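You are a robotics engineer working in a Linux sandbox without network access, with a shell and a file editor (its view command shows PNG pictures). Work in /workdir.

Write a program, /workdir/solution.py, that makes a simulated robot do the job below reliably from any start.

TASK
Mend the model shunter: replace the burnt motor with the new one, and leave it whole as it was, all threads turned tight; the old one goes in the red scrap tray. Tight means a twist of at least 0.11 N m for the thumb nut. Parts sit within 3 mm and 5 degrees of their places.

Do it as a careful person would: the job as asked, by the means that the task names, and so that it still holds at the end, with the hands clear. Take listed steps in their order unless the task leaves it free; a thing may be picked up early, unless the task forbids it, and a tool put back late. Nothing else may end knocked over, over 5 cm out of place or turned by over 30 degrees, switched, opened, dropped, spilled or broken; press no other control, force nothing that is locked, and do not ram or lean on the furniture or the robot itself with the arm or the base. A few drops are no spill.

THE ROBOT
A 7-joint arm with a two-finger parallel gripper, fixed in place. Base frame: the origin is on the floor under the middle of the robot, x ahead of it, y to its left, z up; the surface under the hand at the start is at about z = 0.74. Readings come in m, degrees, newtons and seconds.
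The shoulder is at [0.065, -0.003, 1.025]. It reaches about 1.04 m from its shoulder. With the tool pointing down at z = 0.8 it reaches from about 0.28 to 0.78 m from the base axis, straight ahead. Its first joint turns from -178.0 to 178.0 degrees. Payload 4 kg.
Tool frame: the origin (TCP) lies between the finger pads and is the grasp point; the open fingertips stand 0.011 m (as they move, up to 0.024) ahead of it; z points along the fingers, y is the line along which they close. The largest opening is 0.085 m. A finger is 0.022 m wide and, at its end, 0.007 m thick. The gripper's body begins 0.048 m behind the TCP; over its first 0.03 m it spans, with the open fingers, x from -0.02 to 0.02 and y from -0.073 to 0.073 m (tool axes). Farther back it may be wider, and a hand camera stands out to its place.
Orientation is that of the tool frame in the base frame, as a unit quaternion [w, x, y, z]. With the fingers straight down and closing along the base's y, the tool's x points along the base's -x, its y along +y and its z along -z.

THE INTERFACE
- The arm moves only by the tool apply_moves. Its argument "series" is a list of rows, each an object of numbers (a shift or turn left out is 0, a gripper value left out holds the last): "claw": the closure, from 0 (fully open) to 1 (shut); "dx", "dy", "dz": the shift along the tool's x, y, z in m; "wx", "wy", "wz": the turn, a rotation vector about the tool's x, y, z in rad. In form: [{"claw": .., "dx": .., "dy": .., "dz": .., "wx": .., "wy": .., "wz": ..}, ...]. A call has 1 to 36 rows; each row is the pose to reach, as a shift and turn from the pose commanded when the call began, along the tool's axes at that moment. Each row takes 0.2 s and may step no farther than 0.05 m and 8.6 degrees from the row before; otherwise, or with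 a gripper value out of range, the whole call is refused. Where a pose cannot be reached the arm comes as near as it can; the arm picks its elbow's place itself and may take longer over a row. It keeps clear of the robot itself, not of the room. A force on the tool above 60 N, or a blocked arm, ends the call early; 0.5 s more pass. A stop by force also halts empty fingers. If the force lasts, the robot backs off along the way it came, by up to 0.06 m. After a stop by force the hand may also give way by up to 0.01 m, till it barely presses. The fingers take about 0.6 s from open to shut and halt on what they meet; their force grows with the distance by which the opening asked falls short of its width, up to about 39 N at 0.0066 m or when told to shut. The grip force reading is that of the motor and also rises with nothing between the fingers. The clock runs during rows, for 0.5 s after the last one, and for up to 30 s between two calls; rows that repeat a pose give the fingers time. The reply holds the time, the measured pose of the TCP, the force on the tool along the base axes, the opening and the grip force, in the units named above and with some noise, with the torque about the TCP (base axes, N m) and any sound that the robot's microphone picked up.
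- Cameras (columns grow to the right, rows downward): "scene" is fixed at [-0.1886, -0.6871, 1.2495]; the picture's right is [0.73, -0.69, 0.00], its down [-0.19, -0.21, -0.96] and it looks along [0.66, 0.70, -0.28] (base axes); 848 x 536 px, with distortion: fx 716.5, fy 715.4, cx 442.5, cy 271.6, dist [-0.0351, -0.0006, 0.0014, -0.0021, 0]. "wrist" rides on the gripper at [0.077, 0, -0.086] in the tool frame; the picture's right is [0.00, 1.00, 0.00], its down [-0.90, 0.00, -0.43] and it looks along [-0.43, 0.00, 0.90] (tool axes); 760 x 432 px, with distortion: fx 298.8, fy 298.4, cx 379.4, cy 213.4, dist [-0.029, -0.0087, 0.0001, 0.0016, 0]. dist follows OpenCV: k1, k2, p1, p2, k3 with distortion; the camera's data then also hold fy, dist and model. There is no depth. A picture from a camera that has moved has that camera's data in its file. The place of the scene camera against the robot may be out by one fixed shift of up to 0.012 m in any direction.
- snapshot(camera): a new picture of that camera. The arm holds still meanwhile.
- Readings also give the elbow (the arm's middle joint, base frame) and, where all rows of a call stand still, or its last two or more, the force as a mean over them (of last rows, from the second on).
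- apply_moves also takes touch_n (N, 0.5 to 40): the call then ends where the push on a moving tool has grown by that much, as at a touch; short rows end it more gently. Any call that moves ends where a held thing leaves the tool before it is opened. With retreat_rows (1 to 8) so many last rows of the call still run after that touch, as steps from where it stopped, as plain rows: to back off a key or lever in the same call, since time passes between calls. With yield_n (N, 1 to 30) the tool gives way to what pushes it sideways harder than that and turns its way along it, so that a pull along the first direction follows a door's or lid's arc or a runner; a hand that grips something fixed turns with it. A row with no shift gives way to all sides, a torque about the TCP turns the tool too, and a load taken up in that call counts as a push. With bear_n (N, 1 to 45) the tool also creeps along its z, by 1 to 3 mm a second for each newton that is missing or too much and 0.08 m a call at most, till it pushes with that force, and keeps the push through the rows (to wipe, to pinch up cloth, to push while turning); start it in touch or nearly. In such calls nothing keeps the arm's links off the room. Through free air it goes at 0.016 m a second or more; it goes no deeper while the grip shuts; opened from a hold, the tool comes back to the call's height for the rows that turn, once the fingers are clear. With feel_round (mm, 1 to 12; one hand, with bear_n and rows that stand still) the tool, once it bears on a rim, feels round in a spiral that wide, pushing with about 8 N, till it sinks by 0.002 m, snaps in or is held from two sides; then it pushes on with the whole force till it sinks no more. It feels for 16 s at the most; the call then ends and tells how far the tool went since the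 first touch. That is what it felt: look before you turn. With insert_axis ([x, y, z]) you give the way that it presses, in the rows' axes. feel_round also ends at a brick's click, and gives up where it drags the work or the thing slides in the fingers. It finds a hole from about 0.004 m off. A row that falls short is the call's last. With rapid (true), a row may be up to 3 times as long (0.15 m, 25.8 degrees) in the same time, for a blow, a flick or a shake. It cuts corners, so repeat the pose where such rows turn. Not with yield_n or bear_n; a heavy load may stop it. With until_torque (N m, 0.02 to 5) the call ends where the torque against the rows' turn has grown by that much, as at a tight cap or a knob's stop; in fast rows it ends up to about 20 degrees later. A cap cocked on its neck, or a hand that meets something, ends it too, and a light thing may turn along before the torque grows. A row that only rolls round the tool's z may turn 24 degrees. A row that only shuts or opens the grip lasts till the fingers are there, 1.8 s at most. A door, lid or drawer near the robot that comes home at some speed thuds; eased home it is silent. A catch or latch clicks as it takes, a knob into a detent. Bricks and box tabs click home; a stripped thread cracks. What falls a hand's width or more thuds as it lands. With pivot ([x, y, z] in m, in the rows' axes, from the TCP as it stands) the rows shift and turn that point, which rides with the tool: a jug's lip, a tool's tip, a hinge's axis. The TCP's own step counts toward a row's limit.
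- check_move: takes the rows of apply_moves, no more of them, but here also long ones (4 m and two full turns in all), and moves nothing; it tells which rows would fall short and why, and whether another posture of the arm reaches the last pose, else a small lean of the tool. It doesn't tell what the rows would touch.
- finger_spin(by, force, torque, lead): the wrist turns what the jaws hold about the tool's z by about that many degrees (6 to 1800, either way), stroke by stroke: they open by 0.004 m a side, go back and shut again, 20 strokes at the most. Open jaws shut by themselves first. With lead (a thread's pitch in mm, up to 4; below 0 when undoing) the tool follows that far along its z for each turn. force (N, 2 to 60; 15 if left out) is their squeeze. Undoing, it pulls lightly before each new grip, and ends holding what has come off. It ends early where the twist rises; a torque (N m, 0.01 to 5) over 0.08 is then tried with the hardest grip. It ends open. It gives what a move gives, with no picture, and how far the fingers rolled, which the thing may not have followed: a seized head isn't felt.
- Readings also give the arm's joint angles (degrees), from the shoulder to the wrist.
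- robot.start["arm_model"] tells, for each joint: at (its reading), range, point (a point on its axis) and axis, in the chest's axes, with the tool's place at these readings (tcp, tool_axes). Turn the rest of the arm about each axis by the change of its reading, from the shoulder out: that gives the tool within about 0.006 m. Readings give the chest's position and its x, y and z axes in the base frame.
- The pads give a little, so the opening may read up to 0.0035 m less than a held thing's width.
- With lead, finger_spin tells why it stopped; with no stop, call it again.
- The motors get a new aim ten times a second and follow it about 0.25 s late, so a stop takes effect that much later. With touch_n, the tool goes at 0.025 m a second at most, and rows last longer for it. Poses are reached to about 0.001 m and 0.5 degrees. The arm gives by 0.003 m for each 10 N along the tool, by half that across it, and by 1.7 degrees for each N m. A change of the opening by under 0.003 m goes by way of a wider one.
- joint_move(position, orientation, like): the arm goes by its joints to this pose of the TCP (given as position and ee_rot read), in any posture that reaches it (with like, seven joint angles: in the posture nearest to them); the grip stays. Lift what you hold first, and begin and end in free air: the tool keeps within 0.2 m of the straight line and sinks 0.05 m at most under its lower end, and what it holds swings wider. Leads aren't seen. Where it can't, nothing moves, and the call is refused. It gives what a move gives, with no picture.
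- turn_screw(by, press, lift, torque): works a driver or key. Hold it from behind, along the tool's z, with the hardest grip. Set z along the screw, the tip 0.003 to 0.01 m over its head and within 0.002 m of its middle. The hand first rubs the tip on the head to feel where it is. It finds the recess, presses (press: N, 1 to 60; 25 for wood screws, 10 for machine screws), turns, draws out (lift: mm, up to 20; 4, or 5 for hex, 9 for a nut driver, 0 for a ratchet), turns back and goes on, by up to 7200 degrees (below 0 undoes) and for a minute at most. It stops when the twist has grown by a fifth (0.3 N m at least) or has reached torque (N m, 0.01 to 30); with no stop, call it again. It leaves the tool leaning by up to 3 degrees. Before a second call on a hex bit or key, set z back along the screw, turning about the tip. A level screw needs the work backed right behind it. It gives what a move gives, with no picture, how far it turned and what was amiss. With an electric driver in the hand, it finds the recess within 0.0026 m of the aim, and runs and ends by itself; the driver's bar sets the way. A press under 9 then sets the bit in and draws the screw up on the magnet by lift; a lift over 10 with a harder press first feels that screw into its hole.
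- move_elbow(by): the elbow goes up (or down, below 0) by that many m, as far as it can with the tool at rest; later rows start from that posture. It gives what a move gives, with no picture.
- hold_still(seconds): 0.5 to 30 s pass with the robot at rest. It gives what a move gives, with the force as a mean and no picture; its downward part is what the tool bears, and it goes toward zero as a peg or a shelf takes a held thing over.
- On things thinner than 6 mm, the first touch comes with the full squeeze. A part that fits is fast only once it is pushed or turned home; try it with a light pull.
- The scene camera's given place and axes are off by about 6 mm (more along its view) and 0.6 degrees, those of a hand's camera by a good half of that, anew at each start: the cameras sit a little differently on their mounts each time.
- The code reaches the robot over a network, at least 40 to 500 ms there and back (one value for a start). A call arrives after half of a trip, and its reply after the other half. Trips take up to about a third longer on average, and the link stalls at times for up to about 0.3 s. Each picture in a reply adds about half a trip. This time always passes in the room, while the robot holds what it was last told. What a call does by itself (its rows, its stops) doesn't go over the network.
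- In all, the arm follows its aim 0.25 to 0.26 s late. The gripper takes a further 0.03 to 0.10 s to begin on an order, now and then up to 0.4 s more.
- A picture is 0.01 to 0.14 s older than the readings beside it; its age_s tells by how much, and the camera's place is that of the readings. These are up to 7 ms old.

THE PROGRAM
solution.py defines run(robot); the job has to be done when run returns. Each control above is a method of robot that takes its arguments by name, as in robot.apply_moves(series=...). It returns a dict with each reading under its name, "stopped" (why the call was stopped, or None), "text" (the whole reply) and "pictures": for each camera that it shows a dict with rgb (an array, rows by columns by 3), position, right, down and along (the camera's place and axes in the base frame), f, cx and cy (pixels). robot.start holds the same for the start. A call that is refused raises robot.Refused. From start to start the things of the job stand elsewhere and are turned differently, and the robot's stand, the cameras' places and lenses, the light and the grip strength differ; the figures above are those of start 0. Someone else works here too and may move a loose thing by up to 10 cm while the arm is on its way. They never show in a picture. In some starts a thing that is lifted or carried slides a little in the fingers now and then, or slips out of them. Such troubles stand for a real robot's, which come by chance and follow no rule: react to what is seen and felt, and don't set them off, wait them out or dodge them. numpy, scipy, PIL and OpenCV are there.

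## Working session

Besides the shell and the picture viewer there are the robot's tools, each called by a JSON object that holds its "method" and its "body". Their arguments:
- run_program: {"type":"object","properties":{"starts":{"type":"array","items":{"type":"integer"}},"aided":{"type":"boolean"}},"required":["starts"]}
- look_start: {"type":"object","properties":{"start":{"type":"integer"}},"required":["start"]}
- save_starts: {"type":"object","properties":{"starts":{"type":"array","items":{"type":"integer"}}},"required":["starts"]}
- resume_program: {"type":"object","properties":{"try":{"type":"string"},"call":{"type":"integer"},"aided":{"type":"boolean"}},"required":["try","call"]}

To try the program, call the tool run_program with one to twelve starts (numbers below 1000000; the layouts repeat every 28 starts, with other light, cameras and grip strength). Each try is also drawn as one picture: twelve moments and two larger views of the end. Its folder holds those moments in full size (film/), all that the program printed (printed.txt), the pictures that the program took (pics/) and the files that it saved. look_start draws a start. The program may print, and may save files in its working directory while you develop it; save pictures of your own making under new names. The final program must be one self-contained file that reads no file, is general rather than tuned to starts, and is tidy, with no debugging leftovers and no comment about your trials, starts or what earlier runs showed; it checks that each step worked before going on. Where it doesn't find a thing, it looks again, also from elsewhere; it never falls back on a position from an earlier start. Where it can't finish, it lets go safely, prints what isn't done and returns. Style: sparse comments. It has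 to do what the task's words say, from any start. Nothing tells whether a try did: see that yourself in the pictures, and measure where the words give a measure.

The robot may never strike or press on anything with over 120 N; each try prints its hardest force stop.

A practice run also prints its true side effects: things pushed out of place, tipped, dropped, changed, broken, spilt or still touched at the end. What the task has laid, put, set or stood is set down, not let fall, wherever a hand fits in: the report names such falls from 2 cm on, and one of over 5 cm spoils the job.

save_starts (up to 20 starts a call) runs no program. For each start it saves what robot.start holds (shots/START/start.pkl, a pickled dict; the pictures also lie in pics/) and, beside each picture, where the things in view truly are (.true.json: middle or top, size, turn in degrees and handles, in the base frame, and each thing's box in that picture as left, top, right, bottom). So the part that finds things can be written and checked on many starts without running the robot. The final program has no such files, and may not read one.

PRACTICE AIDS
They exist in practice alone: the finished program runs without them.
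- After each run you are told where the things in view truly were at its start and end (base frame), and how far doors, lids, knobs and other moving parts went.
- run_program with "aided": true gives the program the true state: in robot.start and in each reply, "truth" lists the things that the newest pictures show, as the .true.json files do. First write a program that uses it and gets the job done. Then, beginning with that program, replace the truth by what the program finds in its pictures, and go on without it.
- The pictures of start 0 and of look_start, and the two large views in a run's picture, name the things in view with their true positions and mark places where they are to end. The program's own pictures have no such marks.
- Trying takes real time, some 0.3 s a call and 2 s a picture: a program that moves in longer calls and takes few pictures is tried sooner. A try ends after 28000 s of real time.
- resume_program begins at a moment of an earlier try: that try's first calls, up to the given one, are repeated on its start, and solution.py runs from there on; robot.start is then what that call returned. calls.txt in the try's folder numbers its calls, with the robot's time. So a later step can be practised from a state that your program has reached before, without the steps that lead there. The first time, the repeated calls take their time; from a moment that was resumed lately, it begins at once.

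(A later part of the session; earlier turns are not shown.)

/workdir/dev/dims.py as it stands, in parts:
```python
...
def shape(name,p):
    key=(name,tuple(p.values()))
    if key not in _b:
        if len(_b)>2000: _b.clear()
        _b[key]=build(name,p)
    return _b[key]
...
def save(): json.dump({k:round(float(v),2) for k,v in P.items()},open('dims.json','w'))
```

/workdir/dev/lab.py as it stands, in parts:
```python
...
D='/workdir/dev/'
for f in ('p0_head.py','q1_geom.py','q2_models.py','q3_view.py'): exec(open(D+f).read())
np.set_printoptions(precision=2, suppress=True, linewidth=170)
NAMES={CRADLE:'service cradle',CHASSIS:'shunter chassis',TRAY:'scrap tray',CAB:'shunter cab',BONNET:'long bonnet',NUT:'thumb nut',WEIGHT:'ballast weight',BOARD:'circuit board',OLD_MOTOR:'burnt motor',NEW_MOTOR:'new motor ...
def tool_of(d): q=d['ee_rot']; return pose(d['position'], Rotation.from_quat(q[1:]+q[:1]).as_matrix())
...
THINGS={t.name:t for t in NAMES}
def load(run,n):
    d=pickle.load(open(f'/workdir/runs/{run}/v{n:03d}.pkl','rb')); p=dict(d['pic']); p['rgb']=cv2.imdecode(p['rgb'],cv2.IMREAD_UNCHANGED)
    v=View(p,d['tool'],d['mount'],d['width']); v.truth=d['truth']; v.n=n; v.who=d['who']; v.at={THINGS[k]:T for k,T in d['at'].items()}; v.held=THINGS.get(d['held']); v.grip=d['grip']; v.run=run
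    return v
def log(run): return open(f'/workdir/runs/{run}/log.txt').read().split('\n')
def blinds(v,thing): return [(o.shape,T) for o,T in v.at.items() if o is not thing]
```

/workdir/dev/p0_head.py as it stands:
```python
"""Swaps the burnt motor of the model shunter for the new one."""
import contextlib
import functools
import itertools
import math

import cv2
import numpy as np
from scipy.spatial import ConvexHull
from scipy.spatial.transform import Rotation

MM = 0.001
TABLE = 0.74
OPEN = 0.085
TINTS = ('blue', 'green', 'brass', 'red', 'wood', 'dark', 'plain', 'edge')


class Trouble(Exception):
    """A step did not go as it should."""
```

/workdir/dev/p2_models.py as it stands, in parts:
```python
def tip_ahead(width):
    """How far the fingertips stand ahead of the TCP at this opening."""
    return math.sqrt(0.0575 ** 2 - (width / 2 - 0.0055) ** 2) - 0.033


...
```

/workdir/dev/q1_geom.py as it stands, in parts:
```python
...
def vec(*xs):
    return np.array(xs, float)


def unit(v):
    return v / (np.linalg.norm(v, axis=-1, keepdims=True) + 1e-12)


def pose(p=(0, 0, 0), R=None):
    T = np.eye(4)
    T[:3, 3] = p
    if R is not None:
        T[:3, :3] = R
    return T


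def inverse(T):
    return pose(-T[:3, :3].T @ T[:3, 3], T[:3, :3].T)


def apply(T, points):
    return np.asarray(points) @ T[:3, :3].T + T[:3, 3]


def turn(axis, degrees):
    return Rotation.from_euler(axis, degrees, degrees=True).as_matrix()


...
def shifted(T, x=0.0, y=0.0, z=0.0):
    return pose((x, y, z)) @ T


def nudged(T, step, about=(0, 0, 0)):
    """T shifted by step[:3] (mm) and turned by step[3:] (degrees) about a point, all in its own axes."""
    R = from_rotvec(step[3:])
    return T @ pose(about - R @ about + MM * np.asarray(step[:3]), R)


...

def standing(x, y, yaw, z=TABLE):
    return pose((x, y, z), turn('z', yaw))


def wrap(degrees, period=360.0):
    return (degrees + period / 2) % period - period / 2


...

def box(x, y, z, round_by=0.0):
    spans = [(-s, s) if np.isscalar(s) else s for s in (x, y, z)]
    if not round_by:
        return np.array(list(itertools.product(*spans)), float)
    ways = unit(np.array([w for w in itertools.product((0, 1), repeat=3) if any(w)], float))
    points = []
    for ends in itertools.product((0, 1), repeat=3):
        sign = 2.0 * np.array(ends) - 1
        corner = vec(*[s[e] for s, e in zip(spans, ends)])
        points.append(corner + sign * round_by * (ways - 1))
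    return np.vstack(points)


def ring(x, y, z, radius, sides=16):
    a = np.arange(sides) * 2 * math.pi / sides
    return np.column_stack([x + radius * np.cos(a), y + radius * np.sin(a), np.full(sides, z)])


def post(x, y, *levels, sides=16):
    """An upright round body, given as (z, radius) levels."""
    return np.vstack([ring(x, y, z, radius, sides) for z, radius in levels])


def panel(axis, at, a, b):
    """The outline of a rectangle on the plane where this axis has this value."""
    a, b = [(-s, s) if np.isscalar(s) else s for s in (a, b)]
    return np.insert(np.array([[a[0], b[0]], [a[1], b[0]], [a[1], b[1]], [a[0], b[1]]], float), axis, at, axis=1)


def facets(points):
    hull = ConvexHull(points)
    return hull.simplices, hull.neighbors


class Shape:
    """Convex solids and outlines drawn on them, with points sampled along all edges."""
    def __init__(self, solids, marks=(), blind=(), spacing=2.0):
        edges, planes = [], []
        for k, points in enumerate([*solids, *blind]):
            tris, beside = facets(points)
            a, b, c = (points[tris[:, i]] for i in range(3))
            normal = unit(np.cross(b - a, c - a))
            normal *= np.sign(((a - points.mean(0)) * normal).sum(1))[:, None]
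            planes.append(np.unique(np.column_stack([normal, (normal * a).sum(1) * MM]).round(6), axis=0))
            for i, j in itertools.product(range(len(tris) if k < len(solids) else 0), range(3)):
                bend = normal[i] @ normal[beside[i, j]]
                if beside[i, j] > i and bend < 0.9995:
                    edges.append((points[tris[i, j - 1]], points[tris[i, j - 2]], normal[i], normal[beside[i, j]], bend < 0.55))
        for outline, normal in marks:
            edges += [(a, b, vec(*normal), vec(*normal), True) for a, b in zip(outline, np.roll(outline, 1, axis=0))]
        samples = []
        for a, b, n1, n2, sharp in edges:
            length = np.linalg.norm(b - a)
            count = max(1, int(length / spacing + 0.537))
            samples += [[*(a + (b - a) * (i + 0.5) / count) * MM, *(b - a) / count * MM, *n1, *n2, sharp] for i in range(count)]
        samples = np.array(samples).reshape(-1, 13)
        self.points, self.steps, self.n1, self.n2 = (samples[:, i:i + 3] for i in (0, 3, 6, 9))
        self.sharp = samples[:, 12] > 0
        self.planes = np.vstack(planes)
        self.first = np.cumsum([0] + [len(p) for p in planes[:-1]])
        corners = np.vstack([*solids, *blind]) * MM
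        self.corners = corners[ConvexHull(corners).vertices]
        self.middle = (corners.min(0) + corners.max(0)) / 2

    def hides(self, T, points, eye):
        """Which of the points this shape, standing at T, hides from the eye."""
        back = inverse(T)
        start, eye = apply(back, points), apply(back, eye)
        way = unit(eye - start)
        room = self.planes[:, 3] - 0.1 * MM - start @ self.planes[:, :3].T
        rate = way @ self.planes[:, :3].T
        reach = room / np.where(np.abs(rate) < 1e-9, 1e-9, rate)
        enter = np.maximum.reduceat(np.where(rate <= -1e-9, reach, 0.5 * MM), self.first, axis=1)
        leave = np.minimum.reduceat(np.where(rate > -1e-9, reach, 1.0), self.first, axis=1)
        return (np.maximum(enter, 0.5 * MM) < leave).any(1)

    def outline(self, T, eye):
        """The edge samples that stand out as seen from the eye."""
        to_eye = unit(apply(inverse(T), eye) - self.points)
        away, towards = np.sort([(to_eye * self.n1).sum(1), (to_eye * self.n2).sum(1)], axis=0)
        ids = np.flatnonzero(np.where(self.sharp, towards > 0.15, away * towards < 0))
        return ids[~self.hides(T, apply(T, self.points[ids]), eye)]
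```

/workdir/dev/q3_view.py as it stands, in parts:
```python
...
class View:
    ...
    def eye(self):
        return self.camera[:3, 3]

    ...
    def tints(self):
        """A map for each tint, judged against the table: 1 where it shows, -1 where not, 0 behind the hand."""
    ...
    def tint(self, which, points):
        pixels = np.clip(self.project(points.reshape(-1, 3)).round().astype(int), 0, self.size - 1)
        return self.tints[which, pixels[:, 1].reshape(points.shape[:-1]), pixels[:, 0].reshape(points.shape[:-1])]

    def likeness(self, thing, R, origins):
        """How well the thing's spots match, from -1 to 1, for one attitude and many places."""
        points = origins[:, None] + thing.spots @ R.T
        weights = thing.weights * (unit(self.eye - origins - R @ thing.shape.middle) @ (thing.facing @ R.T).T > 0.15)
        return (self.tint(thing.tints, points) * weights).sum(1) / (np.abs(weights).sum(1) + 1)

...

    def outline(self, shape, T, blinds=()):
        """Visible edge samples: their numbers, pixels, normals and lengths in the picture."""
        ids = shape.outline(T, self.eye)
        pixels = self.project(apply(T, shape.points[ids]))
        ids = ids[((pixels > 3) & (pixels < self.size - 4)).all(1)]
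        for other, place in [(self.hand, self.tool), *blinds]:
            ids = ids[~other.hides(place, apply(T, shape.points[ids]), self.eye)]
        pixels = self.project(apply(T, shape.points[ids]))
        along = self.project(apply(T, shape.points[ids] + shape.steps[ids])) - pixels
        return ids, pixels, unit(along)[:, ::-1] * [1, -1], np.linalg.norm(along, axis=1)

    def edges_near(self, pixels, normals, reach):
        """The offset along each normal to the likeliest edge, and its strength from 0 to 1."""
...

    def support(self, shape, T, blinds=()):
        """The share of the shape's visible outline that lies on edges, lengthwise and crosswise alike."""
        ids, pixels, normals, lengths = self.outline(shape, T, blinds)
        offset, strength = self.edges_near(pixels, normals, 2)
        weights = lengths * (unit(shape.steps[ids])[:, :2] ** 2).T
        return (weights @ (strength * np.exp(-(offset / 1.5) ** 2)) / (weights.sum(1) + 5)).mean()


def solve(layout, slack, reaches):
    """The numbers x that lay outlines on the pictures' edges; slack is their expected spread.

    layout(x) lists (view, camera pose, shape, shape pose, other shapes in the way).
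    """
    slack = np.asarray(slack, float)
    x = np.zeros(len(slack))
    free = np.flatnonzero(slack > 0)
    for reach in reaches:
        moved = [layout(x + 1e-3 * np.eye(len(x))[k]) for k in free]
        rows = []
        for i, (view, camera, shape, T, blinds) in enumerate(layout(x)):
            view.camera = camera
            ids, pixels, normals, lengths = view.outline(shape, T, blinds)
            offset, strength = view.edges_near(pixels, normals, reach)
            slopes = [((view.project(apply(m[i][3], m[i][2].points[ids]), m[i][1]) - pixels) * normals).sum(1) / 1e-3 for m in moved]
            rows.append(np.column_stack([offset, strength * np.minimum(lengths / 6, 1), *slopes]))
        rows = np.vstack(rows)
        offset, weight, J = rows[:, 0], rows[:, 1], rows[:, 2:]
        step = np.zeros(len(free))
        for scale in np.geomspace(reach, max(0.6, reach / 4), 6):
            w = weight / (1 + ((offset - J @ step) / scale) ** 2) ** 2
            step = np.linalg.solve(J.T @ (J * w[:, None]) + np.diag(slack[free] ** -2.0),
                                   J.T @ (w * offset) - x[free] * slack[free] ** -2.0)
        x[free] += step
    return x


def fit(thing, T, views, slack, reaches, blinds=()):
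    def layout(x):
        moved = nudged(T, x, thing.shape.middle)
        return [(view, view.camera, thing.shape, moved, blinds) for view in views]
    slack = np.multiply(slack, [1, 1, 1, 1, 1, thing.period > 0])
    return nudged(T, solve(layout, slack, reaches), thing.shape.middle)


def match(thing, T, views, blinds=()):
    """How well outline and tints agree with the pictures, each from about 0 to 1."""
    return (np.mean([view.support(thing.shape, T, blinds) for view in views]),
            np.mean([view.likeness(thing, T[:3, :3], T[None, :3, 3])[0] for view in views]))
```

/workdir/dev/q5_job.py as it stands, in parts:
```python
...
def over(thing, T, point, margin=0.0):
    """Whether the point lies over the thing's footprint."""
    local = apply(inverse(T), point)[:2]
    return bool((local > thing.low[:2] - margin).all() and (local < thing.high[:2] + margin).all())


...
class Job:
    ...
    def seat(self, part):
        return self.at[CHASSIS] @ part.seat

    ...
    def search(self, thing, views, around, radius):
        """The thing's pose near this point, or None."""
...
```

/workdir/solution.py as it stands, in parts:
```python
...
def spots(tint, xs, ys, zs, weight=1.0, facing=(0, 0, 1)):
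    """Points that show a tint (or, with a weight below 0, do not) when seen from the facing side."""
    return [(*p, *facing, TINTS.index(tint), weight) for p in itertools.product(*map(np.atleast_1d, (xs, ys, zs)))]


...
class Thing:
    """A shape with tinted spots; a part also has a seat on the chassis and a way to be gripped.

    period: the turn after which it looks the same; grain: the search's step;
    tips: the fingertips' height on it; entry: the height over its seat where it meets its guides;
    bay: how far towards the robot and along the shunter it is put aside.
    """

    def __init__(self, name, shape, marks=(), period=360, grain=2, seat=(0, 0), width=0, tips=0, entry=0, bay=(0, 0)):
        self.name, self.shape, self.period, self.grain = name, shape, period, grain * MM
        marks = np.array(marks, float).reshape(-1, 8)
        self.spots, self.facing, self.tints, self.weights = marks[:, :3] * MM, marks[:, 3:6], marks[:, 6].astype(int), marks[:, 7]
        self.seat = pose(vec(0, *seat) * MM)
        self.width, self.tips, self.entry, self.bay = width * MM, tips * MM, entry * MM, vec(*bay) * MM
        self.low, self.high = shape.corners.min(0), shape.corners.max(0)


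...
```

```bash
cd /workdir/runs; grep -n -B14 -A8 'heard snap' 017_start7/log.txt | cut -c1-180; grep -B6 -A12 'has moved' 017_start25/log.txt | cut -c1-200; grep -B2 'TROUBLE in check_hold' 017_start0/log.txt | grep match | cut -c1-200; python3 -c "
from PIL import Image
im=Image.open('/workdir/runs/017_start7/film.png'); print(im.size); im.thumbnail((1400,1400)); im.save('/workdir/v/a.png')"
```

```text
900- 875.7 #587 >> draw_out
901- 877.5 #588 feel<draw_out<take [510.6, 321.0, 799.8] h90.8 t0.2 F [-0.5, -0.7, -1.2] T [0.0, 0.0, -0.01] w53.6 g26.2 j3=10 j7=63 
902- 878.5 #589 rest<draw_out<take [510.7, 321.1, 799.7] h90.8 t0.2 F [-0.14, -0.03, -0.33] T [-0.01, 0.01, 0.05] w53.6 g25.9 j3=10 j7=63 
903- 878.5 #589 >> install
904- 883.1 #590 go<travel<install [705.4, 148.3, 913.6] h89.8 t0.1 F [0.21, -0.05, -0.24] T [0.0, 0.01, 0.01] w53.6 g25.5 j3=12 j7=81 
905- 883.1 #590 >> check_hold
906- 884.1 #591 rest<look<check_hold [705.4, 148.4, 914.0] h89.8 t0.1 F [0.15, 0.01, -0.57] T [-0.01, 0.02, 0.01] w53.6 g25.9 j3=12 j7=81 
907- 884.1 #592 LOOK 92 check_hold<install<bring
908- 884.1 #592    match belief<check_hold<install [92] cab [705.4, 148.0, 865.8] h0.1 t0.1 ERR [0.4, -0.4, -0.2] 0.1 truetilt 0 [0.49 0.39]
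909- 884.1 #592 HOLD [-0.41  0.09 47.8 ] [ 0.   -0.16 -0.22] cab [705.4, 148.1, 866.2] h0.1 t0.1 ERR [0.4, -0.3, 0.2] 0.1 truetilt 0
910- 884.1 #592    match belief<refine<follow_shunter [92] cradle [705.5, 80.0, 740.0] h0.4 t0.0 ERR [0.5, 0.0, 0.0] 0.4 truetilt 0 [0.78 0.31]
911- 884.1 #592 >> insert
912- 888.3 #593 feel<insert<install [704.4, 146.1, 852.4] h90.4 t0.1 F [0.7, -0.1, -0.8] T [-0.01, -0.01, 0.01] w53.6 g25.2 j3=11 j7=82 
913- 891.1 #594 feel<insert<install [704.6, 145.0, 839.7] h90.4 t0.1 F [0.3, -1.2, -0.3] T [-0.01, -0.03, 0.03] w53.6 g25.1 j3=11 j7=82 stopped in row 11: the force on the tool cha
914: 891.1 #594 ** heard snap
915- 893.7 #595 press<insert<install [704.9, 145.5, 839.5] h90.3 t0.2 F [-1.64, -0.95, 11.85] T [0.13, -0.07, 0.01] w53.6 g25.7 j3=11 j7=82 
916- 895.1 #596 grip<let_go<install [705.6, 145.8, 839.6] h90.3 t0.1 F [-0.3, -0.5, 0.2] T [0.03, -0.01, -0.04] w72.9 g0.0 j3=10 j7=82 
917- 896.2 #597 feel<back_off<install [703.4, 144.3, 839.9] h90.3 t0.6 F [-0.7, -0.4, -0.1] T [0.0, -0.01, 0.02] w72.9 g0.2 j3=10 j7=82 
918- 897.4 #598 go<back_off<install [704.2, 144.1, 905.0] h90.3 t0.9 F [0.1, -0.1, -0.7] T [-0.01, -0.02, -0.01] w72.9 g0.1 j3=10 j7=81 
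919- 897.4 #598 >> inspect cab
920- 898.2 #599 go<travel<look_twice [704.4, 144.3, 905.5] h90.3 t0.9 F [-0.4, 0.6, 0.7] T [0.01, -0.01, 0.0] w72.9 g0.2 j3=10 j7=81 
921- 899.5 #600 go<travel<look_twice [735.0, 155.7, 904.3] h90.3 t0.2 F [0.64, 0.31, 0.07] T [0.01, 0.0, -0.01] w84.8 g0.1 j3=10 j7=80 
922- 900.6 #601 rest<look<look_twice [735.0, 155.7, 904.5] h90.3 t0.2 F [0.33, 0.22, 0.15] T [0.01, -0.03, 0.01] w84.8 g0.0 j3=10 j7=80 
 636.9 #410 go<travel<reach_for [449.8, -9.3, 876.9] h90.2 t0.1 F [0.07, 0.26, 0.31] T [0.01, -0.02, 0.0] w85.1 g0.0 j3=-4 j7=89 
 638.2 #411 go<reach_for<take [449.9, -9.7, 783.6] h90.2 t0.1 F [0.4, -0.2, 0.2] T [0.0, 0.02, 0.01] w46.1 g0.1 j3=-4 j7=87 
 639.8 #412 feel<reach_for<take [450.4, -9.4, 765.6] h90.2 t0.3 F [-0.5, -0.2, 0.6] T [-0.02, 0.01, -0.03] w46.1 g0.1 j3=-3 j7=87 
 640.9 #413 rest<look<reach_for [450.2, -9.4, 765.4] h90.2 t0.1 F [-0.35, 0.25, -0.17] T [-0.04, 0.0, 0.0] w46.1 g0.0 j3=-3 j7=87 
 640.9 #414 LOOK 75 reach_for<take<bring
 640.9 #414    match belief<reach_for<take [75] ballast weight [447.3, -11.7, 740.0] h-1.2 t0.0 ERR [82.3, -41.7, 0.0] 1.8 truetilt 0 [ 0.04 -0.15]
 640.9 #414 ** TROUBLE in reach_for the ballast weight has moved
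 640.9 #414 >> recover
 642.2 #415 grip<recover<bring [450.2, -9.4, 765.4] h90.2 t0.3 F [0.09, 0.1, 0.01] T [-0.03, 0.02, -0.03] w53.9 g0.1 j3=-3 j7=87 
 643.4 #416 feel<back_off<recover [450.0, -10.1, 777.5] h90.2 t0.3 F [0.3, 1.2, 0.5] T [-0.01, 0.0, -0.03] w53.9 g0.0 j3=-4 j7=87 
 645.0 #417 go<back_off<recover [450.5, -10.8, 876.5] h90.2 t0.3 F [-0.1, -0.3, 0.0] T [-0.02, 0.02, 0.01] w53.9 g0.0 j3=-6 j7=88 
 645.0 #417 >> inspect ballast weight
 645.8 #418 go<travel<look_twice [450.5, -10.9, 876.0] h90.2 t0.3 F [-0.3, -0.1, -0.8] T [0.01, -0.01, 0.02] w53.9 g0.0 j3=-6 j7=88 
 647.1 #419 go<travel<look_twice [479.9, 0.4, 876.1] h90.0 t0.4 F [0.42, 0.33, 0.13] T [0.0, -0.04, 0.0] w84.8 g0.0 j3=-5 j7=88 
 648.2 #420 rest<look<look_twice [479.9, 0.4, 876.3] h90.0 t0.3 F [-0.02, 0.07, -0.08] T [-0.03, -0.05, 0.02] w84.8 g0.0 j3=-5 j7=88 
 648.2 #421 LOOK 76 look_twice<inspect<bring
 650.0 #422 go<travel<look_twice [419.7, -39.8, 876.1] h90.0 t0.3 F [-0.34, 0.04, 0.2] T [0.04, -0.01, -0.01] w84.8 g0.1 j3=-5 j7=94 
 651.0 #423 rest<look<look_twice [419.8, -39.8, 876.0] h90.0 t0.3 F [-0.05, 0.07, 0.04] T [0.01, -0.03, 0.02] w84.8 g0.1 j3=-5 j7=94 
 651.0 #424 LOOK 77 look_twice<inspect<bring
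 184.9 #112    match belief<check_hold<park [28] cab [458.7, 357.0, 863.3] h0.3 t0.2 ERR [-0.3, -0.4, -0.7] 0.3 truetilt 0 [0.43 0.3 ]
 961.0 #634    match belief<check_hold<install [100] cab [655.3, 197.2, 865.2] h0.6 t0.4 ERR [0.3, -0.2, -0.8] 0.6 truetilt 0 [0.44 0.3 ]
 965.9 #637    match belief<check_hold<park [101] cab [459.7, 359.3, 867.0] h0.4 t0.4 ERR [-0.3, -0.1, -1.0] 0.4 truetilt 0 [0.42 0.31]
1001.5 #664    match belief<check_hold<install [105] cab [656.0, 198.3, 866.6] h0.4 t0.2 ERR [-0.0, -0.1, -0.4] 0.4 truetilt 0 [0.43 0.3 ]
1040.4 #692    match belief<check_hold<install [110] cab [654.0, 198.3, 867.3] h0.1 t0.2 ERR [-0.0, -0.1, -0.7] 0.1 truetilt 0 [0.42 0.3 ]
1045.0 #695    match belief<check_hold<park [111] cab [461.5, 359.2, 863.8] h0.0 t0.2 ERR [0.5, -0.2, -1.2] 0.0 truetilt 0 [0.42 0.3 ]
1079.5 #721    match belief<check_hold<install [115] cab [655.0, 197.4, 864.9] h0.5 t0.5 ERR [-0.0, -0.0, -1.1] 0.5 truetilt 0 [0.41 0.3 ]
1084.1 #724    match belief<check_hold<park [116] cab [460.4, 359.7, 865.8] h0.6 t0.3 ERR [0.4, -0.7, -1.2] 0.6 truetilt 0 [0.44 0.3 ]
1119.5 #751    match belief<check_hold<install [120] cab [654.6, 196.3, 866.3] h0.2 t0.3 ERR [0.6, -0.1, -0.7] 0.2 truetilt 0 [0.43 0.3 ]
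1124.2 #754    match belief<check_hold<park [121] cab [461.0, 362.1, 865.2] h0.1 t0.5 ERR [-0.0, -0.3, -0.8] 0.1 truetilt 0 [0.43 0.3 ]
(1280, 1000)
```

View /workdir/v/a.png

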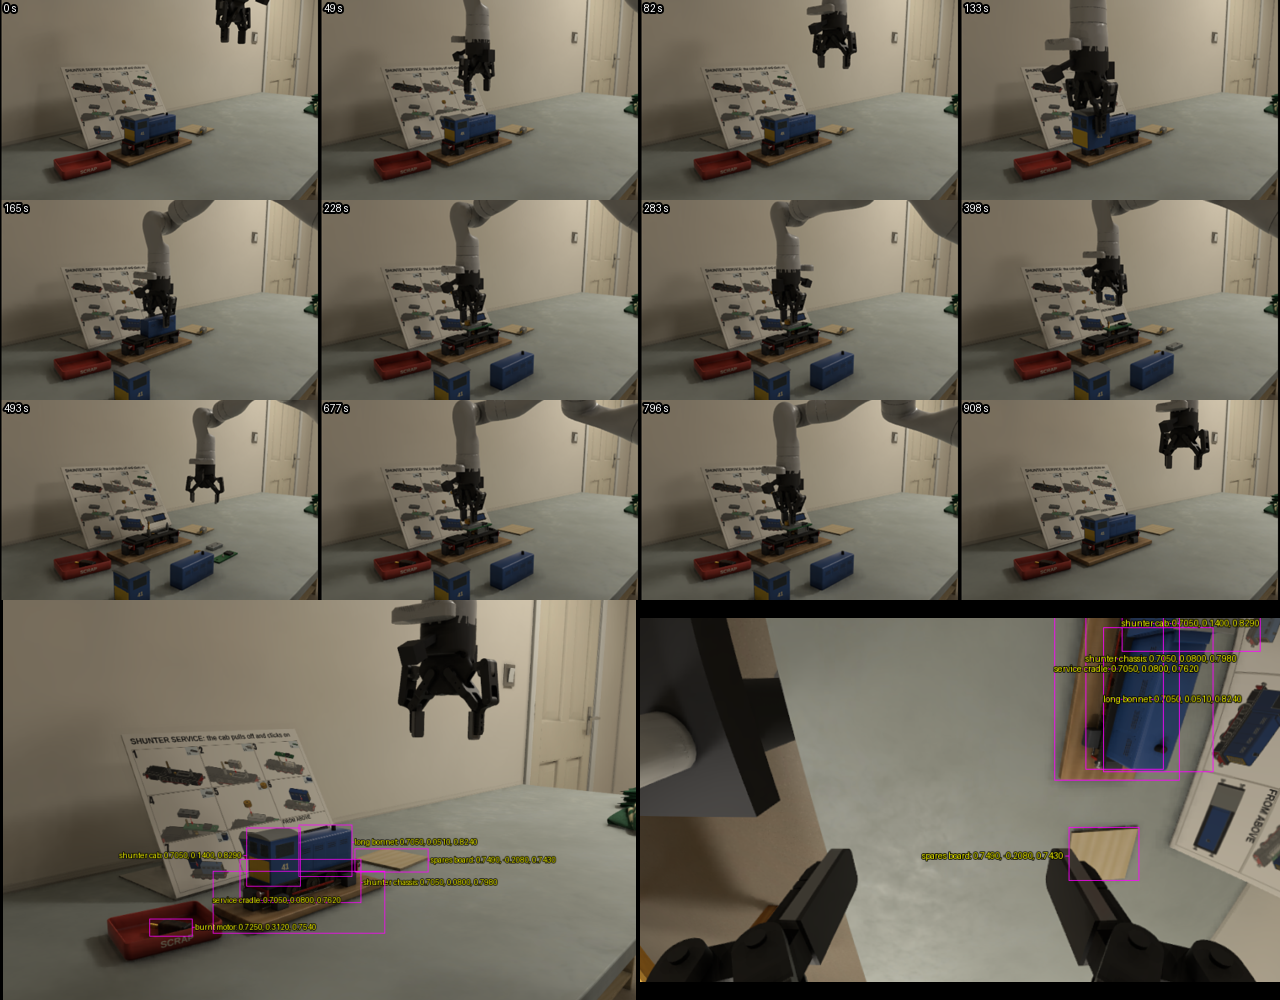

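```bash
cd /workdir/dev; python3 - <<'E'
s=open('q1_geom.py').read()
s=s.replace('''def standing(x, y, yaw, z=TABLE):''','''def top_axis(T):
    """The pose's own axis that points most nearly up."""
    return max(WAYS, key=lambda way: T[2, :3] @ way)


def aligned(T, axis, way, about):
    """T turned the shortest way about one of its points, so that an axis of its own points this way."""
    R = Rotation.align_vectors([T[:3, :3].T @ way], [axis])[0].as_matrix()
    return T @ pose(about - R @ about, R)


def standing(x, y, yaw, z=TABLE):''')
s=s.replace('''def box(x, y, z, round_by=0.0):''','''def box(x, y, z, round_by=0.0):''')
s=s.replace('''def facets(points):
    hull = ConvexHull(points)
    return hull.simplices, hull.neighbors
''','''def over(body, points, margin=0.0):
    """Which of the points lie over the footprint of a body, given by its corners."""
    return (points @ COMPASS < (body @ COMPASS).max(0) + margin).all(-1)


def gap(a, b):
    """The room between the footprints of two bodies."""
    return ((a @ COMPASS).min(0) - (b @ COMPASS).max(0)).max()


COMPASS = ring(0, 0, 0, 1, 72).T
''')
s=s.replace('''            tris, beside = facets(points)
''','''            hull = ConvexHull(points)
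            tris, beside = hull.simplices, hull.neighbors
''')
s=s.replace('''        samples = np.array(samples).reshape(-1, 13)
''','''        self.solids, samples = solids, np.array(samples)
''')
s=s.replace('''    def hides(self, T, points, eye):''','''    def distance(self, T, points):
        """About how far the nearest of the points is from this shape, standing at T."""
        beyond = apply(inverse(T), points) @ self.planes[:, :3].T - self.planes[:, 3]
        return np.maximum.reduceat(beyond, self.first, axis=1).min()

    def hides(self, T, points, eye):''')
open('q1_geom.py','w').write(s)
s=open('p0_head.py').read()
s=s.replace("import contextlib\n","import collections\nimport contextlib\n")
s=s.replace("TINTS = (","X, Y, Z = np.eye(3)\nWAYS = (X, Y, Z, -X, -Y, -Z)\nTINTS = (")
open('p0_head.py','w').write(s)
E
cat > q2_models.py <<'E'


# ---------------------------------------------------------------- the things
# Each has its origin on its underside, with y pointing to the cab's end of the shunter.

def spots(tint, xs, ys, zs, weight=1.0, facing=Z):
    """Points that show a tint (or, with a weight below 0, do not) when seen from the facing side."""
    return [(*p, *facing, *facing, TINTS.index(tint), weight) for p in itertools.product(*map(np.atleast_1d, (xs, ys, zs)))]


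def side_spots(tint, x, ys, zs, weight=1.0, facing=X):
    return spots(tint, x, ys, zs, weight, facing) + spots(tint, -x, ys, zs, weight, facing * [-1, 1, 1])


def spot_ring(tint, y, z, radius, weight=1.0, facing=Z):
    return [s for p in ring(0, y, z, radius, 6) for s in spots(tint, *p, weight, facing)]


def rim(tint, corners, weight=1.0, outside=0.0):
    """Points on or outside the edges of a box, which count where that edge bounds it in the picture."""
    middle, half = corners.mean(0), np.ptp(corners, axis=0) / 2
    return [(*middle + (a + b) * (half + outside) + share * np.cross(a, b) * half, *10 * a, *-10 * b, TINTS.index(tint), weight)
            for a, b in itertools.permutations(WAYS, 2) if a @ b == 0 for share in (-0.5, 0.5)]


class Thing:
    """A shape with tinted spots; a part also has a seat on the chassis and a way to be gripped.

    period: the turn after which it looks the same; grain: the search's step;
    tips: the fingertips' height on it; entry: the height over its seat where it meets its guides;
    bay: how far towards the robot and along the shunter it is put aside; falls: its axes that may be up after a fall.
    """

    def __init__(self, name, shape, marks=(), period=360, grain=2, seat=None, tips=0, entry=0, bay=(130, 90), falls=()):
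        self.name, self.shape, self.period, self.grain, self.falls = name, shape, period, grain * MM, falls
        marks = np.array(marks, float).reshape(-1, 11)
        self.spots, self.facings = marks[:, :3] * MM, marks[:, 3:9].reshape(-1, 2, 3)
        self.tints, self.weights = marks[:, 9].astype(int), marks[:, 10]
        self.is_part, self.seat = seat is not None, pose(vec(0, *seat or (0, 0)) * MM)
        self.tips, self.entry, self.bay = tips * MM, entry * MM, vec(*bay) * MM
        self.size = np.ptp(shape.corners, axis=0)

    def corners(self, T):
        return apply(T, self.shape.corners)

    def bottom(self, T):
        return self.corners(T)[:, 2].min()

    def lying(self, T, axis, level):
        """The pose next to T with this axis straight up and the lowest corner at this level."""
        T = aligned(T, axis, Z, self.shape.middle)
        return shifted(T, z=level - self.bottom(T))


CRADLE = Thing(
    'cradle',
    Shape([box(55, 140.1, (0, 15), 3), *[box(12, (103, 115), (10, 44), 1.8) * [1, y, 1] for y in (-1, 1)],
           *[box((22.8, 35.8), (64.2, 88), (10, 33.9), 1.8) * [x, y, 1] for x in (-1, 1) for y in (-1, 1)]],
          blind=[box(26, 99, (15, 51))], spacing=4),
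    spots('wood', (-25, 25, -48, 48), (-133, 133), 15) + side_spots('wood', 48, (0, -45, 45), 15, 1, vec(1, 0, 0.45))
    + spots('wood', 0, (-70, 0, 70), 52, -1) + rim('wood', box(55, 140, (0, 15)), -1, 7),
    period=180, grain=4)
CHASSIS = Thing(
    'chassis',
    Shape([box(27.8, 99.9, (47.7, 52)), box(12.9, (-61, -11.6), (52, 56.5)), post(0, -3.2, (52, 5.2), (55.8, 5.2)),
           post(0, 16, (52, 5.7), (72, 5.7)), post(0, 16, (72, 3), (96.6, 3), (98.6, 2)),
           post(0, -70.1, (52, 5.7), (72, 5.7)), post(0, -70.1, (72, 2.8), (78, 2.8), (81, 1.6)),
           box(23.9, (41, 87.2), (52, 58.8)), box(16.9, (25.5, 33), (52, 57.3)), box(16.9, (-91.2, -83), (52, 57.3))],
          [(panel(2, 56.5, 10.9, (-59, -13.6)), Z)], [box(25, 104, (20, 47.5))], spacing=3))
TRAY = Thing(
    'scrap tray',
    Shape([box(50, 65, (0, 4)), *[box((45, 50), 65, (0, 25)) * [s, 1, 1] for s in (-1, 1)],
           *[box(50, (60, 65), (0, 25)) * [1, s, 1] for s in (-1, 1)]], spacing=5),
    spots('red', (44, 0, -44), (59, 30, -30, -59), 22) + rim('red', box(50, 65, (0, 25)), -1, 6),
    period=180, grain=4)
CAB = Thing(
    'cab',
    Shape([box(27, (-28.2, 26.8), (0, 68.4)),
           np.array([[28.2 * t, y, 75 - 6.6 * t * t] for t in np.linspace(-1, 1, 9) for y in (-30.6, 29.7)])],
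          [(panel(1, 26.8, 24.5, (2.1, 35)), Y)] + [(panel(1, 26.8, (s * 4.1, s * 22.2), (41.5, 59.5)), Y) for s in (-1, 1)]
          + [(panel(0, s * 27, (-18.2, 17.8), (40.5, 60)), s * X) for s in (-1, 1)],
          [box(21, (-38.5, -28), (53, 60))], spacing=3),
    spots('brass', (0, -18, 18), 27, (10, 27), 1.5, 0.6 * Y) + side_spots('blue', 27, (-20, 20), (10, 22, 34), 1, 0.6 * X)
    + spots('blue', (-24, 0, 24), -28, (45, 60), 1, -0.6 * Y) + spots('blue', (-25, 25), (-20, 0, 20), 2, 1, -Z)
    + spots('edge', (-28, 28), (-20, 0, 20), 68.4, 0.5) + spots('edge', (-14, 14), (-30.6, 29.7), 73.3, 0.5)
    + spots('blue', (0, -20, 20), (-22, 22), 71, -1) + rim('blue', box(28, (-34, 29), (0, 72)), -0.5, 6),
    grain=4, seat=(65, 52), tips=28, entry=10, bay=(170, 200), falls=(X, -X, Y, -Y, -Z))
BONNET = Thing(
    'bonnet',
    Shape([box(19.9, (-64.9, 65.3), (0, 54.1), 3.5), post(0, -38.9, (54.1, 3.5), (63.8, 3.5))],
          [(panel(1, -64.9, 15.3, (4.2, 46.6)), -Y)], spacing=3),
    spots('blue', (13, -13), (0, -58, -25, 30, 58), 54) + spots('blue', 0, 39, 54, 2) + spots('blue', 0, -39, 61, -2, 10 * Z)
    + side_spots('blue', 20, (0, -58, -25, 30, 58), (10, 46), 0.7, 0.4 * X) + spots('blue', (18, -18), (0, -58, 58), 2, 1, -Z)
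    + spots('brass', (-8, 8), -65, (12, 25, 38), 0.7, -0.4 * Y) + spots('blue', (18, -18), 64, (10, 45), 1, 0.4 * Y)
    + rim('blue', box(20, 65, (0, 54)), -1, 6),
    grain=3, seat=(-29, 52), tips=20, entry=10, bay=(200, 110), falls=(X, -X, Y, -Y, -Z))
NUT = Thing(
    'thumb nut',
    Shape([post(0, 0, (0, 12.75), (12, 12.75), sides=24)], [(ring(0, 0, 12, 3.4), Z), (ring(0, 0, 0, 3.4), -Z)]),
    spot_ring('brass', 0, 12, 8.5, 2) + spots('dark', 0, 0, 12, 2, 0.3 * Z) + spot_ring('brass', 0, 0, 8.5, 2, -Z)
    + spots('brass', 9, (0, -8, 8), (3, 9), 2, 0.3 * X) + rim('brass', box(12, 12, (0, 12)), -0.7, 4),
    period=0, seat=(16, 88), tips=2, entry=11, bay=(130, -10), falls=(X,))
WEIGHT = Thing(
    'ballast weight',
    Shape([box(14, 30.1, (0, 11.4))], [(ring(0, y, z, 3.5), way) for y in (-16, 16) for z, way in ((11.4, Z), (0, -Z))]),
    spots('dark', 0, (16, -16), 11, 5, 0.4 * Z) + spot_ring('plain', 16, 11, 8) + spot_ring('plain', -16, 11, 8)
    + rim('edge', box(14, 30, (0, 11.4))) + spots('plain', 14, (-22, -8, 8, 22), 5.7, 1, 0.3 * X),
    period=180, seat=(0, 77), tips=2, entry=22, bay=(150, -120), falls=(X,))
BOARD = Thing(
    'circuit board',
    Shape([box(15.1, (-53.9, 53.5), (0, 4.9)), box(11.1, (-34.5, -11.1), (4.9, 11.5)), post(0, 9, (4.9, 2.8), (10.4, 2.8), (12.4, 1.8))],
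          [(ring(0, y, z, 3.4), way) for y in (41, -45.1) for z, way in ((4.9, Z), (0, -Z))]),
    spots('green', (9, -9), (23, -48, 0, 48), 5) + spots('green', 0, 23, 5, 2) + spots('green', 0, -23, 11.5, -4)
    + spots('green', (9, -9), (0, -48, 48), 0, 1, -Z) + spots('green', 0, (-23, 23), 0, 3, -Z)
    + rim('green', box(15, 54, (0, 5)), -1, 5),
    grain=3, seat=(-25, 72), tips=-8, entry=27, bay=(150, -120), falls=(-Z,))
MOTOR = Shape([box(9.9, (-18.5, 22), (0, 20), 3.5), box(9.7, (-21.8, -18.5), (0.3, 19.7), 1.6),
               post(0, 10, (27, 3.4), (40, 3.4))[:, [0, 2, 1]]],
              [(np.array([[-6, y, 20], [6, y, 20]]), Z) for y in (-13.8, 18.8)])
MOTOR_SPOTS = (spots('brass', 0, (33, 29, 37), 12, 3) + spots('brass', (-8, 8), 33, 10, -1) + spots('brass', 0, (8, 47), 12, -1)
               + spots('edge', (-9, 9), (-14, 0, 14), 18) + spots('edge', (-5, 5), (-21, -18), 19))
OLD_MOTOR = Thing('burnt motor', MOTOR, MOTOR_SPOTS + spots('dark', 0, (-12, 0, 12), 20, 2), seat=(-36.2, 52), tips=8, entry=5)
NEW_MOTOR = Thing('new motor', MOTOR, MOTOR_SPOTS + spots('plain', 0, (-20, -8, 8), 20, 2), seat=(-36.2, 52), tips=8, entry=5)
SHUNTER = Thing(
    'shunter',
    Shape([*CRADLE.shape.solids, CHASSIS.shape.solids[0], *[s + p.seat[:3, 3] / MM for p in (CAB, BONNET) for s in p.shape.solids]],
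          blind=[box(26, 99, (15, 51))], spacing=4),
    spots('blue', (0, -13, 13), (-30, -86, 15), 106) + spots('blue', (-18, 18), (48, 82), 124, -1)
    + spots('wood', (-45, 45), (-132, 132), 15) + side_spots('wood', 48, (0, -45, 45), 15, 1, vec(1, 0, 0.15))
    + rim('blue', box(22, (-94, 92), (52, 106)), -1, 8),
    grain=4)


def tip_ahead(width):
    """How far the fingertips stand ahead of the TCP at this opening."""
    return math.sqrt(0.0575 ** 2 - (width / 2 - 0.0055) ** 2) - 0.033


@functools.cache
def hand_shape(opening_mm):
    half, tip = opening_mm / 2, tip_ahead(opening_mm * MM) / MM
    solids = [box(39, 45, (-110, -58))]
    for side in (-1, 1):
        solids += [s * [1, side, 1] for s in (
            box(13, (half - 0.3, half + 15), (tip - 40, tip + 2)), box(21, (half - 0.3, half + 38), (-70, tip - 37)),
            np.vstack([box(21, (half - 3, half + 20), (tip - 50, tip - 45)), box(21, (4, 30), (-85, -80))]))]
    return Shape(solids, spacing=8)


WRIST = Shape([box((40, 102), 24, (-115, -66)), box(46, 46, (-300, -110))], spacing=12)


def hand_points(tool, opening):
    return apply(tool, np.vstack([hand_shape(round(opening / MM)).points, WRIST.points]))
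E
python3 - <<'E'
s=open('/workdir/dev/q3_view.py').read()
a=s.index("    def likeness(self"); b=s.index("    def outline(self, shape")
s=s[:a]+'''    def likeness(self, thing, R, origins, blinds=()):
        """For one attitude and many places: the tally of the thing's spots, and the most that it could be."""
        facings = thing.facings @ R.T
        ids = np.flatnonzero((facings[:, :, 2] > -0.9 * np.linalg.norm(facings, axis=2)).all(1) | (facings[:, 0, 2] > -1e-3)
                             | (len(origins) == 1))
        points = origins[:, None] + thing.spots[ids] @ R.T
        weights = thing.weights[ids] * (np.einsum('psk,sfk->psf', unit(self.eye - points), facings[ids]) > 0.15).all(2)
        shown = self.tint(thing.tints[ids], points)
        for other, place in blinds:
            shown[0, other.hides(place, points[0], self.eye)] = 0
        return np.array([(shown * weights).sum(1), (np.abs(weights) * np.where(shown == 0, 0.2, 1)).sum(1) + 1])

'''+s[b:]
a=s.index("    def support(self"); b=s.index("def solve(")
s=s[:a]+'''    def support(self, shape, T, blinds=()):
        """For each of the shape's axes: how much of the outline along it lies on edges, and how much there is."""
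        ids, pixels, normals, lengths = self.outline(shape, T, blinds)
        offset, strength = self.edges_near(pixels, normals, 2)
        weights = lengths * (unit(shape.steps[ids]) ** 2).T
        return np.array([weights @ (strength * np.exp(-(offset / 1.5) ** 2)), weights.sum(1) + 5])


def likeness(thing, R, origins, views, blinds=()):
    return np.divide(*sum(view.likeness(thing, R, origins, blinds) for view in views))


def candidates(thing, axis, cells, views):
    """The likeliest poses of the thing lying with this axis up on any of these points, with their scores."""
    rest = thing.lying(pose(), axis, 0)
    key = np.flatnonzero((unit(thing.facings)[:, 0] @ axis > 0.9) & (thing.weights > 0))[0]
    cells = cells + Z * apply(rest, thing.spots[key])
    cells = cells[np.max([view.tint(thing.tints[key], cells) for view in views], axis=0) > 0]
    period = thing.period if axis[2] > 0 else max(thing.period, 180)
    found = [np.zeros((0, 5))]
    for yaw in np.arange(0, max(period, 1), min(10, 0.8 / thing.size.max())):
        R = turn('z', yaw) @ rest[:3, :3]
        origins = cells - R @ thing.spots[key]
        score = likeness(thing, R, origins, views)
        found.append(np.column_stack([score, np.full(len(score), yaw), origins])[score > 0.15])
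    found, best = np.vstack(found), []
    while len(found) and len(best) < 6:
        first = found[found[:, 0].argmax()]
        turned = wrap(found[:, 1] - first[1], period or 360)
        near = (np.linalg.norm(found[:, 2:] - first[2:], axis=1) < 7 * thing.grain) & (np.abs(turned) < 25)
        top = near & (found[:, 0] > first[0] - 0.04)
        best.append((first[0], pose(found[top, 2:].mean(0), turn('z', first[1] + turned[top].mean()) @ rest[:3, :3])))
        found = found[~near]
    return best


'''+s[b:]
a=s.index("def fit(")
s=s[:a]+'''def fit(thing, T, views, slack, reaches, blinds=()):
    """The pose near T that the edges show; slack holds two shifts and a rise (mm), two tilts and a turn (degrees)."""
    def layout(x):
        moved = nudged(T, x, thing.shape.middle)
        return [(view, view.camera, thing.shape, moved, blinds) for view in views]
    order = ([2, 1, 0], [0, 2, 1], [0, 1, 2])[np.abs(top_axis(T)).argmax()]
    slack = np.reshape(slack, (2, 3))[:, order].ravel() * [1, 1, 1, 1, 1, thing.period > 0]
    return nudged(T, solve(layout, slack, reaches), thing.shape.middle)


def match(thing, T, views, blinds=()):
    """How well outline (lengthwise and crosswise alike) and tints agree with the pictures, each up to 1."""
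    edges = np.divide(*sum(view.support(thing.shape, T, blinds) for view in views))
    return edges[top_axis(T) == 0].mean(), likeness(thing, T[:3, :3], T[None, :3, 3], views, blinds)[0]
'''
open('/workdir/dev/q3_view.py','w').write(s)
E
cat > t8.py <<'E'
exec(open('lab.py').read())
import re, collections
# scores at the poses that the runs settled on, where the truth agrees
res=collections.defaultdict(list)
for run in sorted(glob.glob('/workdir/runs/01[37]_*')):
    run=os.path.basename(run); seen=set()
    for l in log(run):
        m=re.search(r'match (\S+) \[([\d, ]+)\] ([a-z ]+) \[([^\]]+)\] h(\S+) t(\S+) ERR \[([^\]]+)\] (\S+) truetilt (\d+)',l)
        if not m or 'search' in m[1] or 'calib' in m[1]: continue
        key=(m[2],m[3])
        if key in seen or max(map(abs,eval(m[7])))>1.5 or abs(float(m[8]))>2 or int(m[9])>2 or float(m[6])>1: continue
        ns=eval('['+m[2]+']')
        if ns[0]>130: continue
        seen.add(key); th=THINGS[m[3]]; who=[w for w in ('check_hold','reach_for','follow','scrap','inspect') if w in m[1]][0]
        if sum(r[2]==run for r in res[th.name,who])>=4: continue
        vs=[load(run,n) for n in ns]; T=standing(*np.array(eval(m[4]))[:2]/1000,float(m[5]),eval(m[4])[2]/1000)
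        e,t=match(th,T,vs,blinds(vs[-1],th)); res[th.name,who].append((e,t,run,ns))
for k,r in sorted(res.items()):
    a=np.array([x[:2] for x in r]); s=a[:,0]+a[:,1]/2
    print(k,len(r),'edges',np.percentile(a[:,0],[0,50]),'tints',np.percentile(a[:,1],[0,50]),'sum',np.percentile(s,[0,10,50]),r[s.argmin()][2:])
E
time python3 t8.py
```

```text
('ballast weight', 'check_hold') 13 edges [0.74 0.78] tints [0.84 0.88] sum [1.18 1.18 1.22] ('013_start15', [58])
('ballast weight', 'inspect') 35 edges [0.67 0.75] tints [0.77 0.87] sum [1.09 1.09 1.17] ('013_start0', [43, 44])
('ballast weight', 'reach_for') 18 edges [0.57 0.82] tints [0.8 0.9] sum [0.97 1.02 1.29] ('017_start7', [73])
('bonnet', 'check_hold') 11 edges [0.74 0.8 ] tints [0.69 0.76] sum [1.12 1.13 1.18] ('017_start25', [28])
('bonnet', 'inspect') 26 edges [0.72 0.77] tints [0.91 0.94] sum [1.2  1.21 1.25] ('017_start7', [23, 24])
('bonnet', 'reach_for') 13 edges [0.54 0.76] tints [0.65 0.68] sum [0.87 1.01 1.11] ('013_start15', [45])
('burnt motor', 'inspect') 24 edges [0.54 0.59] tints [0.86 0.93] sum [1.02 1.03 1.06] ('013_start3', [55, 56])
('burnt motor', 'reach_for') 9 edges [0.49 0.58] tints [0.86 0.92] sum [0.95 0.95 1.04] ('013_start3', [53])
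('cab', 'check_hold') 14 edges [0.29 0.42] tints [0.7  0.79] sum [0.65 0.71 0.82] ('013_start15', [24])
('cab', 'inspect') 28 edges [0.5  0.59] tints [0.75 0.83] sum [0.88 0.91 1.01] ('013_start0', [25, 26])
('cab', 'reach_for') 15 edges [0.51 0.61] tints [0.78 0.83] sum [0.95 0.96 1.02] ('013_start3', [23])
('circuit board', 'check_hold') 13 edges [0.66 0.69] tints [0.83 0.92] sum [1.08 1.11 1.15] ('017_start7', [44])
('circuit board', 'inspect') 33 edges [0.68 0.75] tints [0.94 0.96] sum [1.16 1.18 1.23] ('017_start7', [41, 42])
('circuit board', 'reach_for') 18 edges [0.65 0.71] tints [0.89 0.94] sum [1.11 1.13 1.18] ('017_start7', [67])
('cradle', 'follow') 40 edges [0.55 0.68] tints [0.65 0.78] sum [0.91 0.94 1.05] ('017_start7', [23, 24])
('new motor', 'check_hold') 1 edges [0.69 0.69] tints [0.91 0.91] sum [1.14 1.14 1.14] ('017_start7', [58])
('new motor', 'inspect') 18 edges [0.55 0.68] tints [0.73 0.96] sum [0.91 1.11 1.15] ('013_start15', [75, 76])
('new motor', 'reach_for') 10 edges [0.65 0.7 ] tints [0.72 0.93] sum [1.01 1.04 1.16] ('013_start15', [77])
('scrap tray', 'scrap') 5 edges [0.38 0.45] tints [0.94 0.95] sum [0.86 0.88 0.93] ('013_start0', [54])
('thumb nut', 'check_hold') 7 edges [0.75 0.77] tints [0.9  0.91] sum [1.2  1.21 1.23] ('013_start3', [121])
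('thumb nut', 'inspect') 36 edges [0.73 0.78] tints [0.85 0.91] sum [1.16 1.19 1.22] ('017_start0', [89, 90])
('thumb nut', 'reach_for') 27 edges [0.62 0.72] tints [0.57 0.79] sum [0.9  1.06 1.13] ('017_start7', [79])
real	2m4.922s
user	2m59.285s
sys	0m20.542s
```

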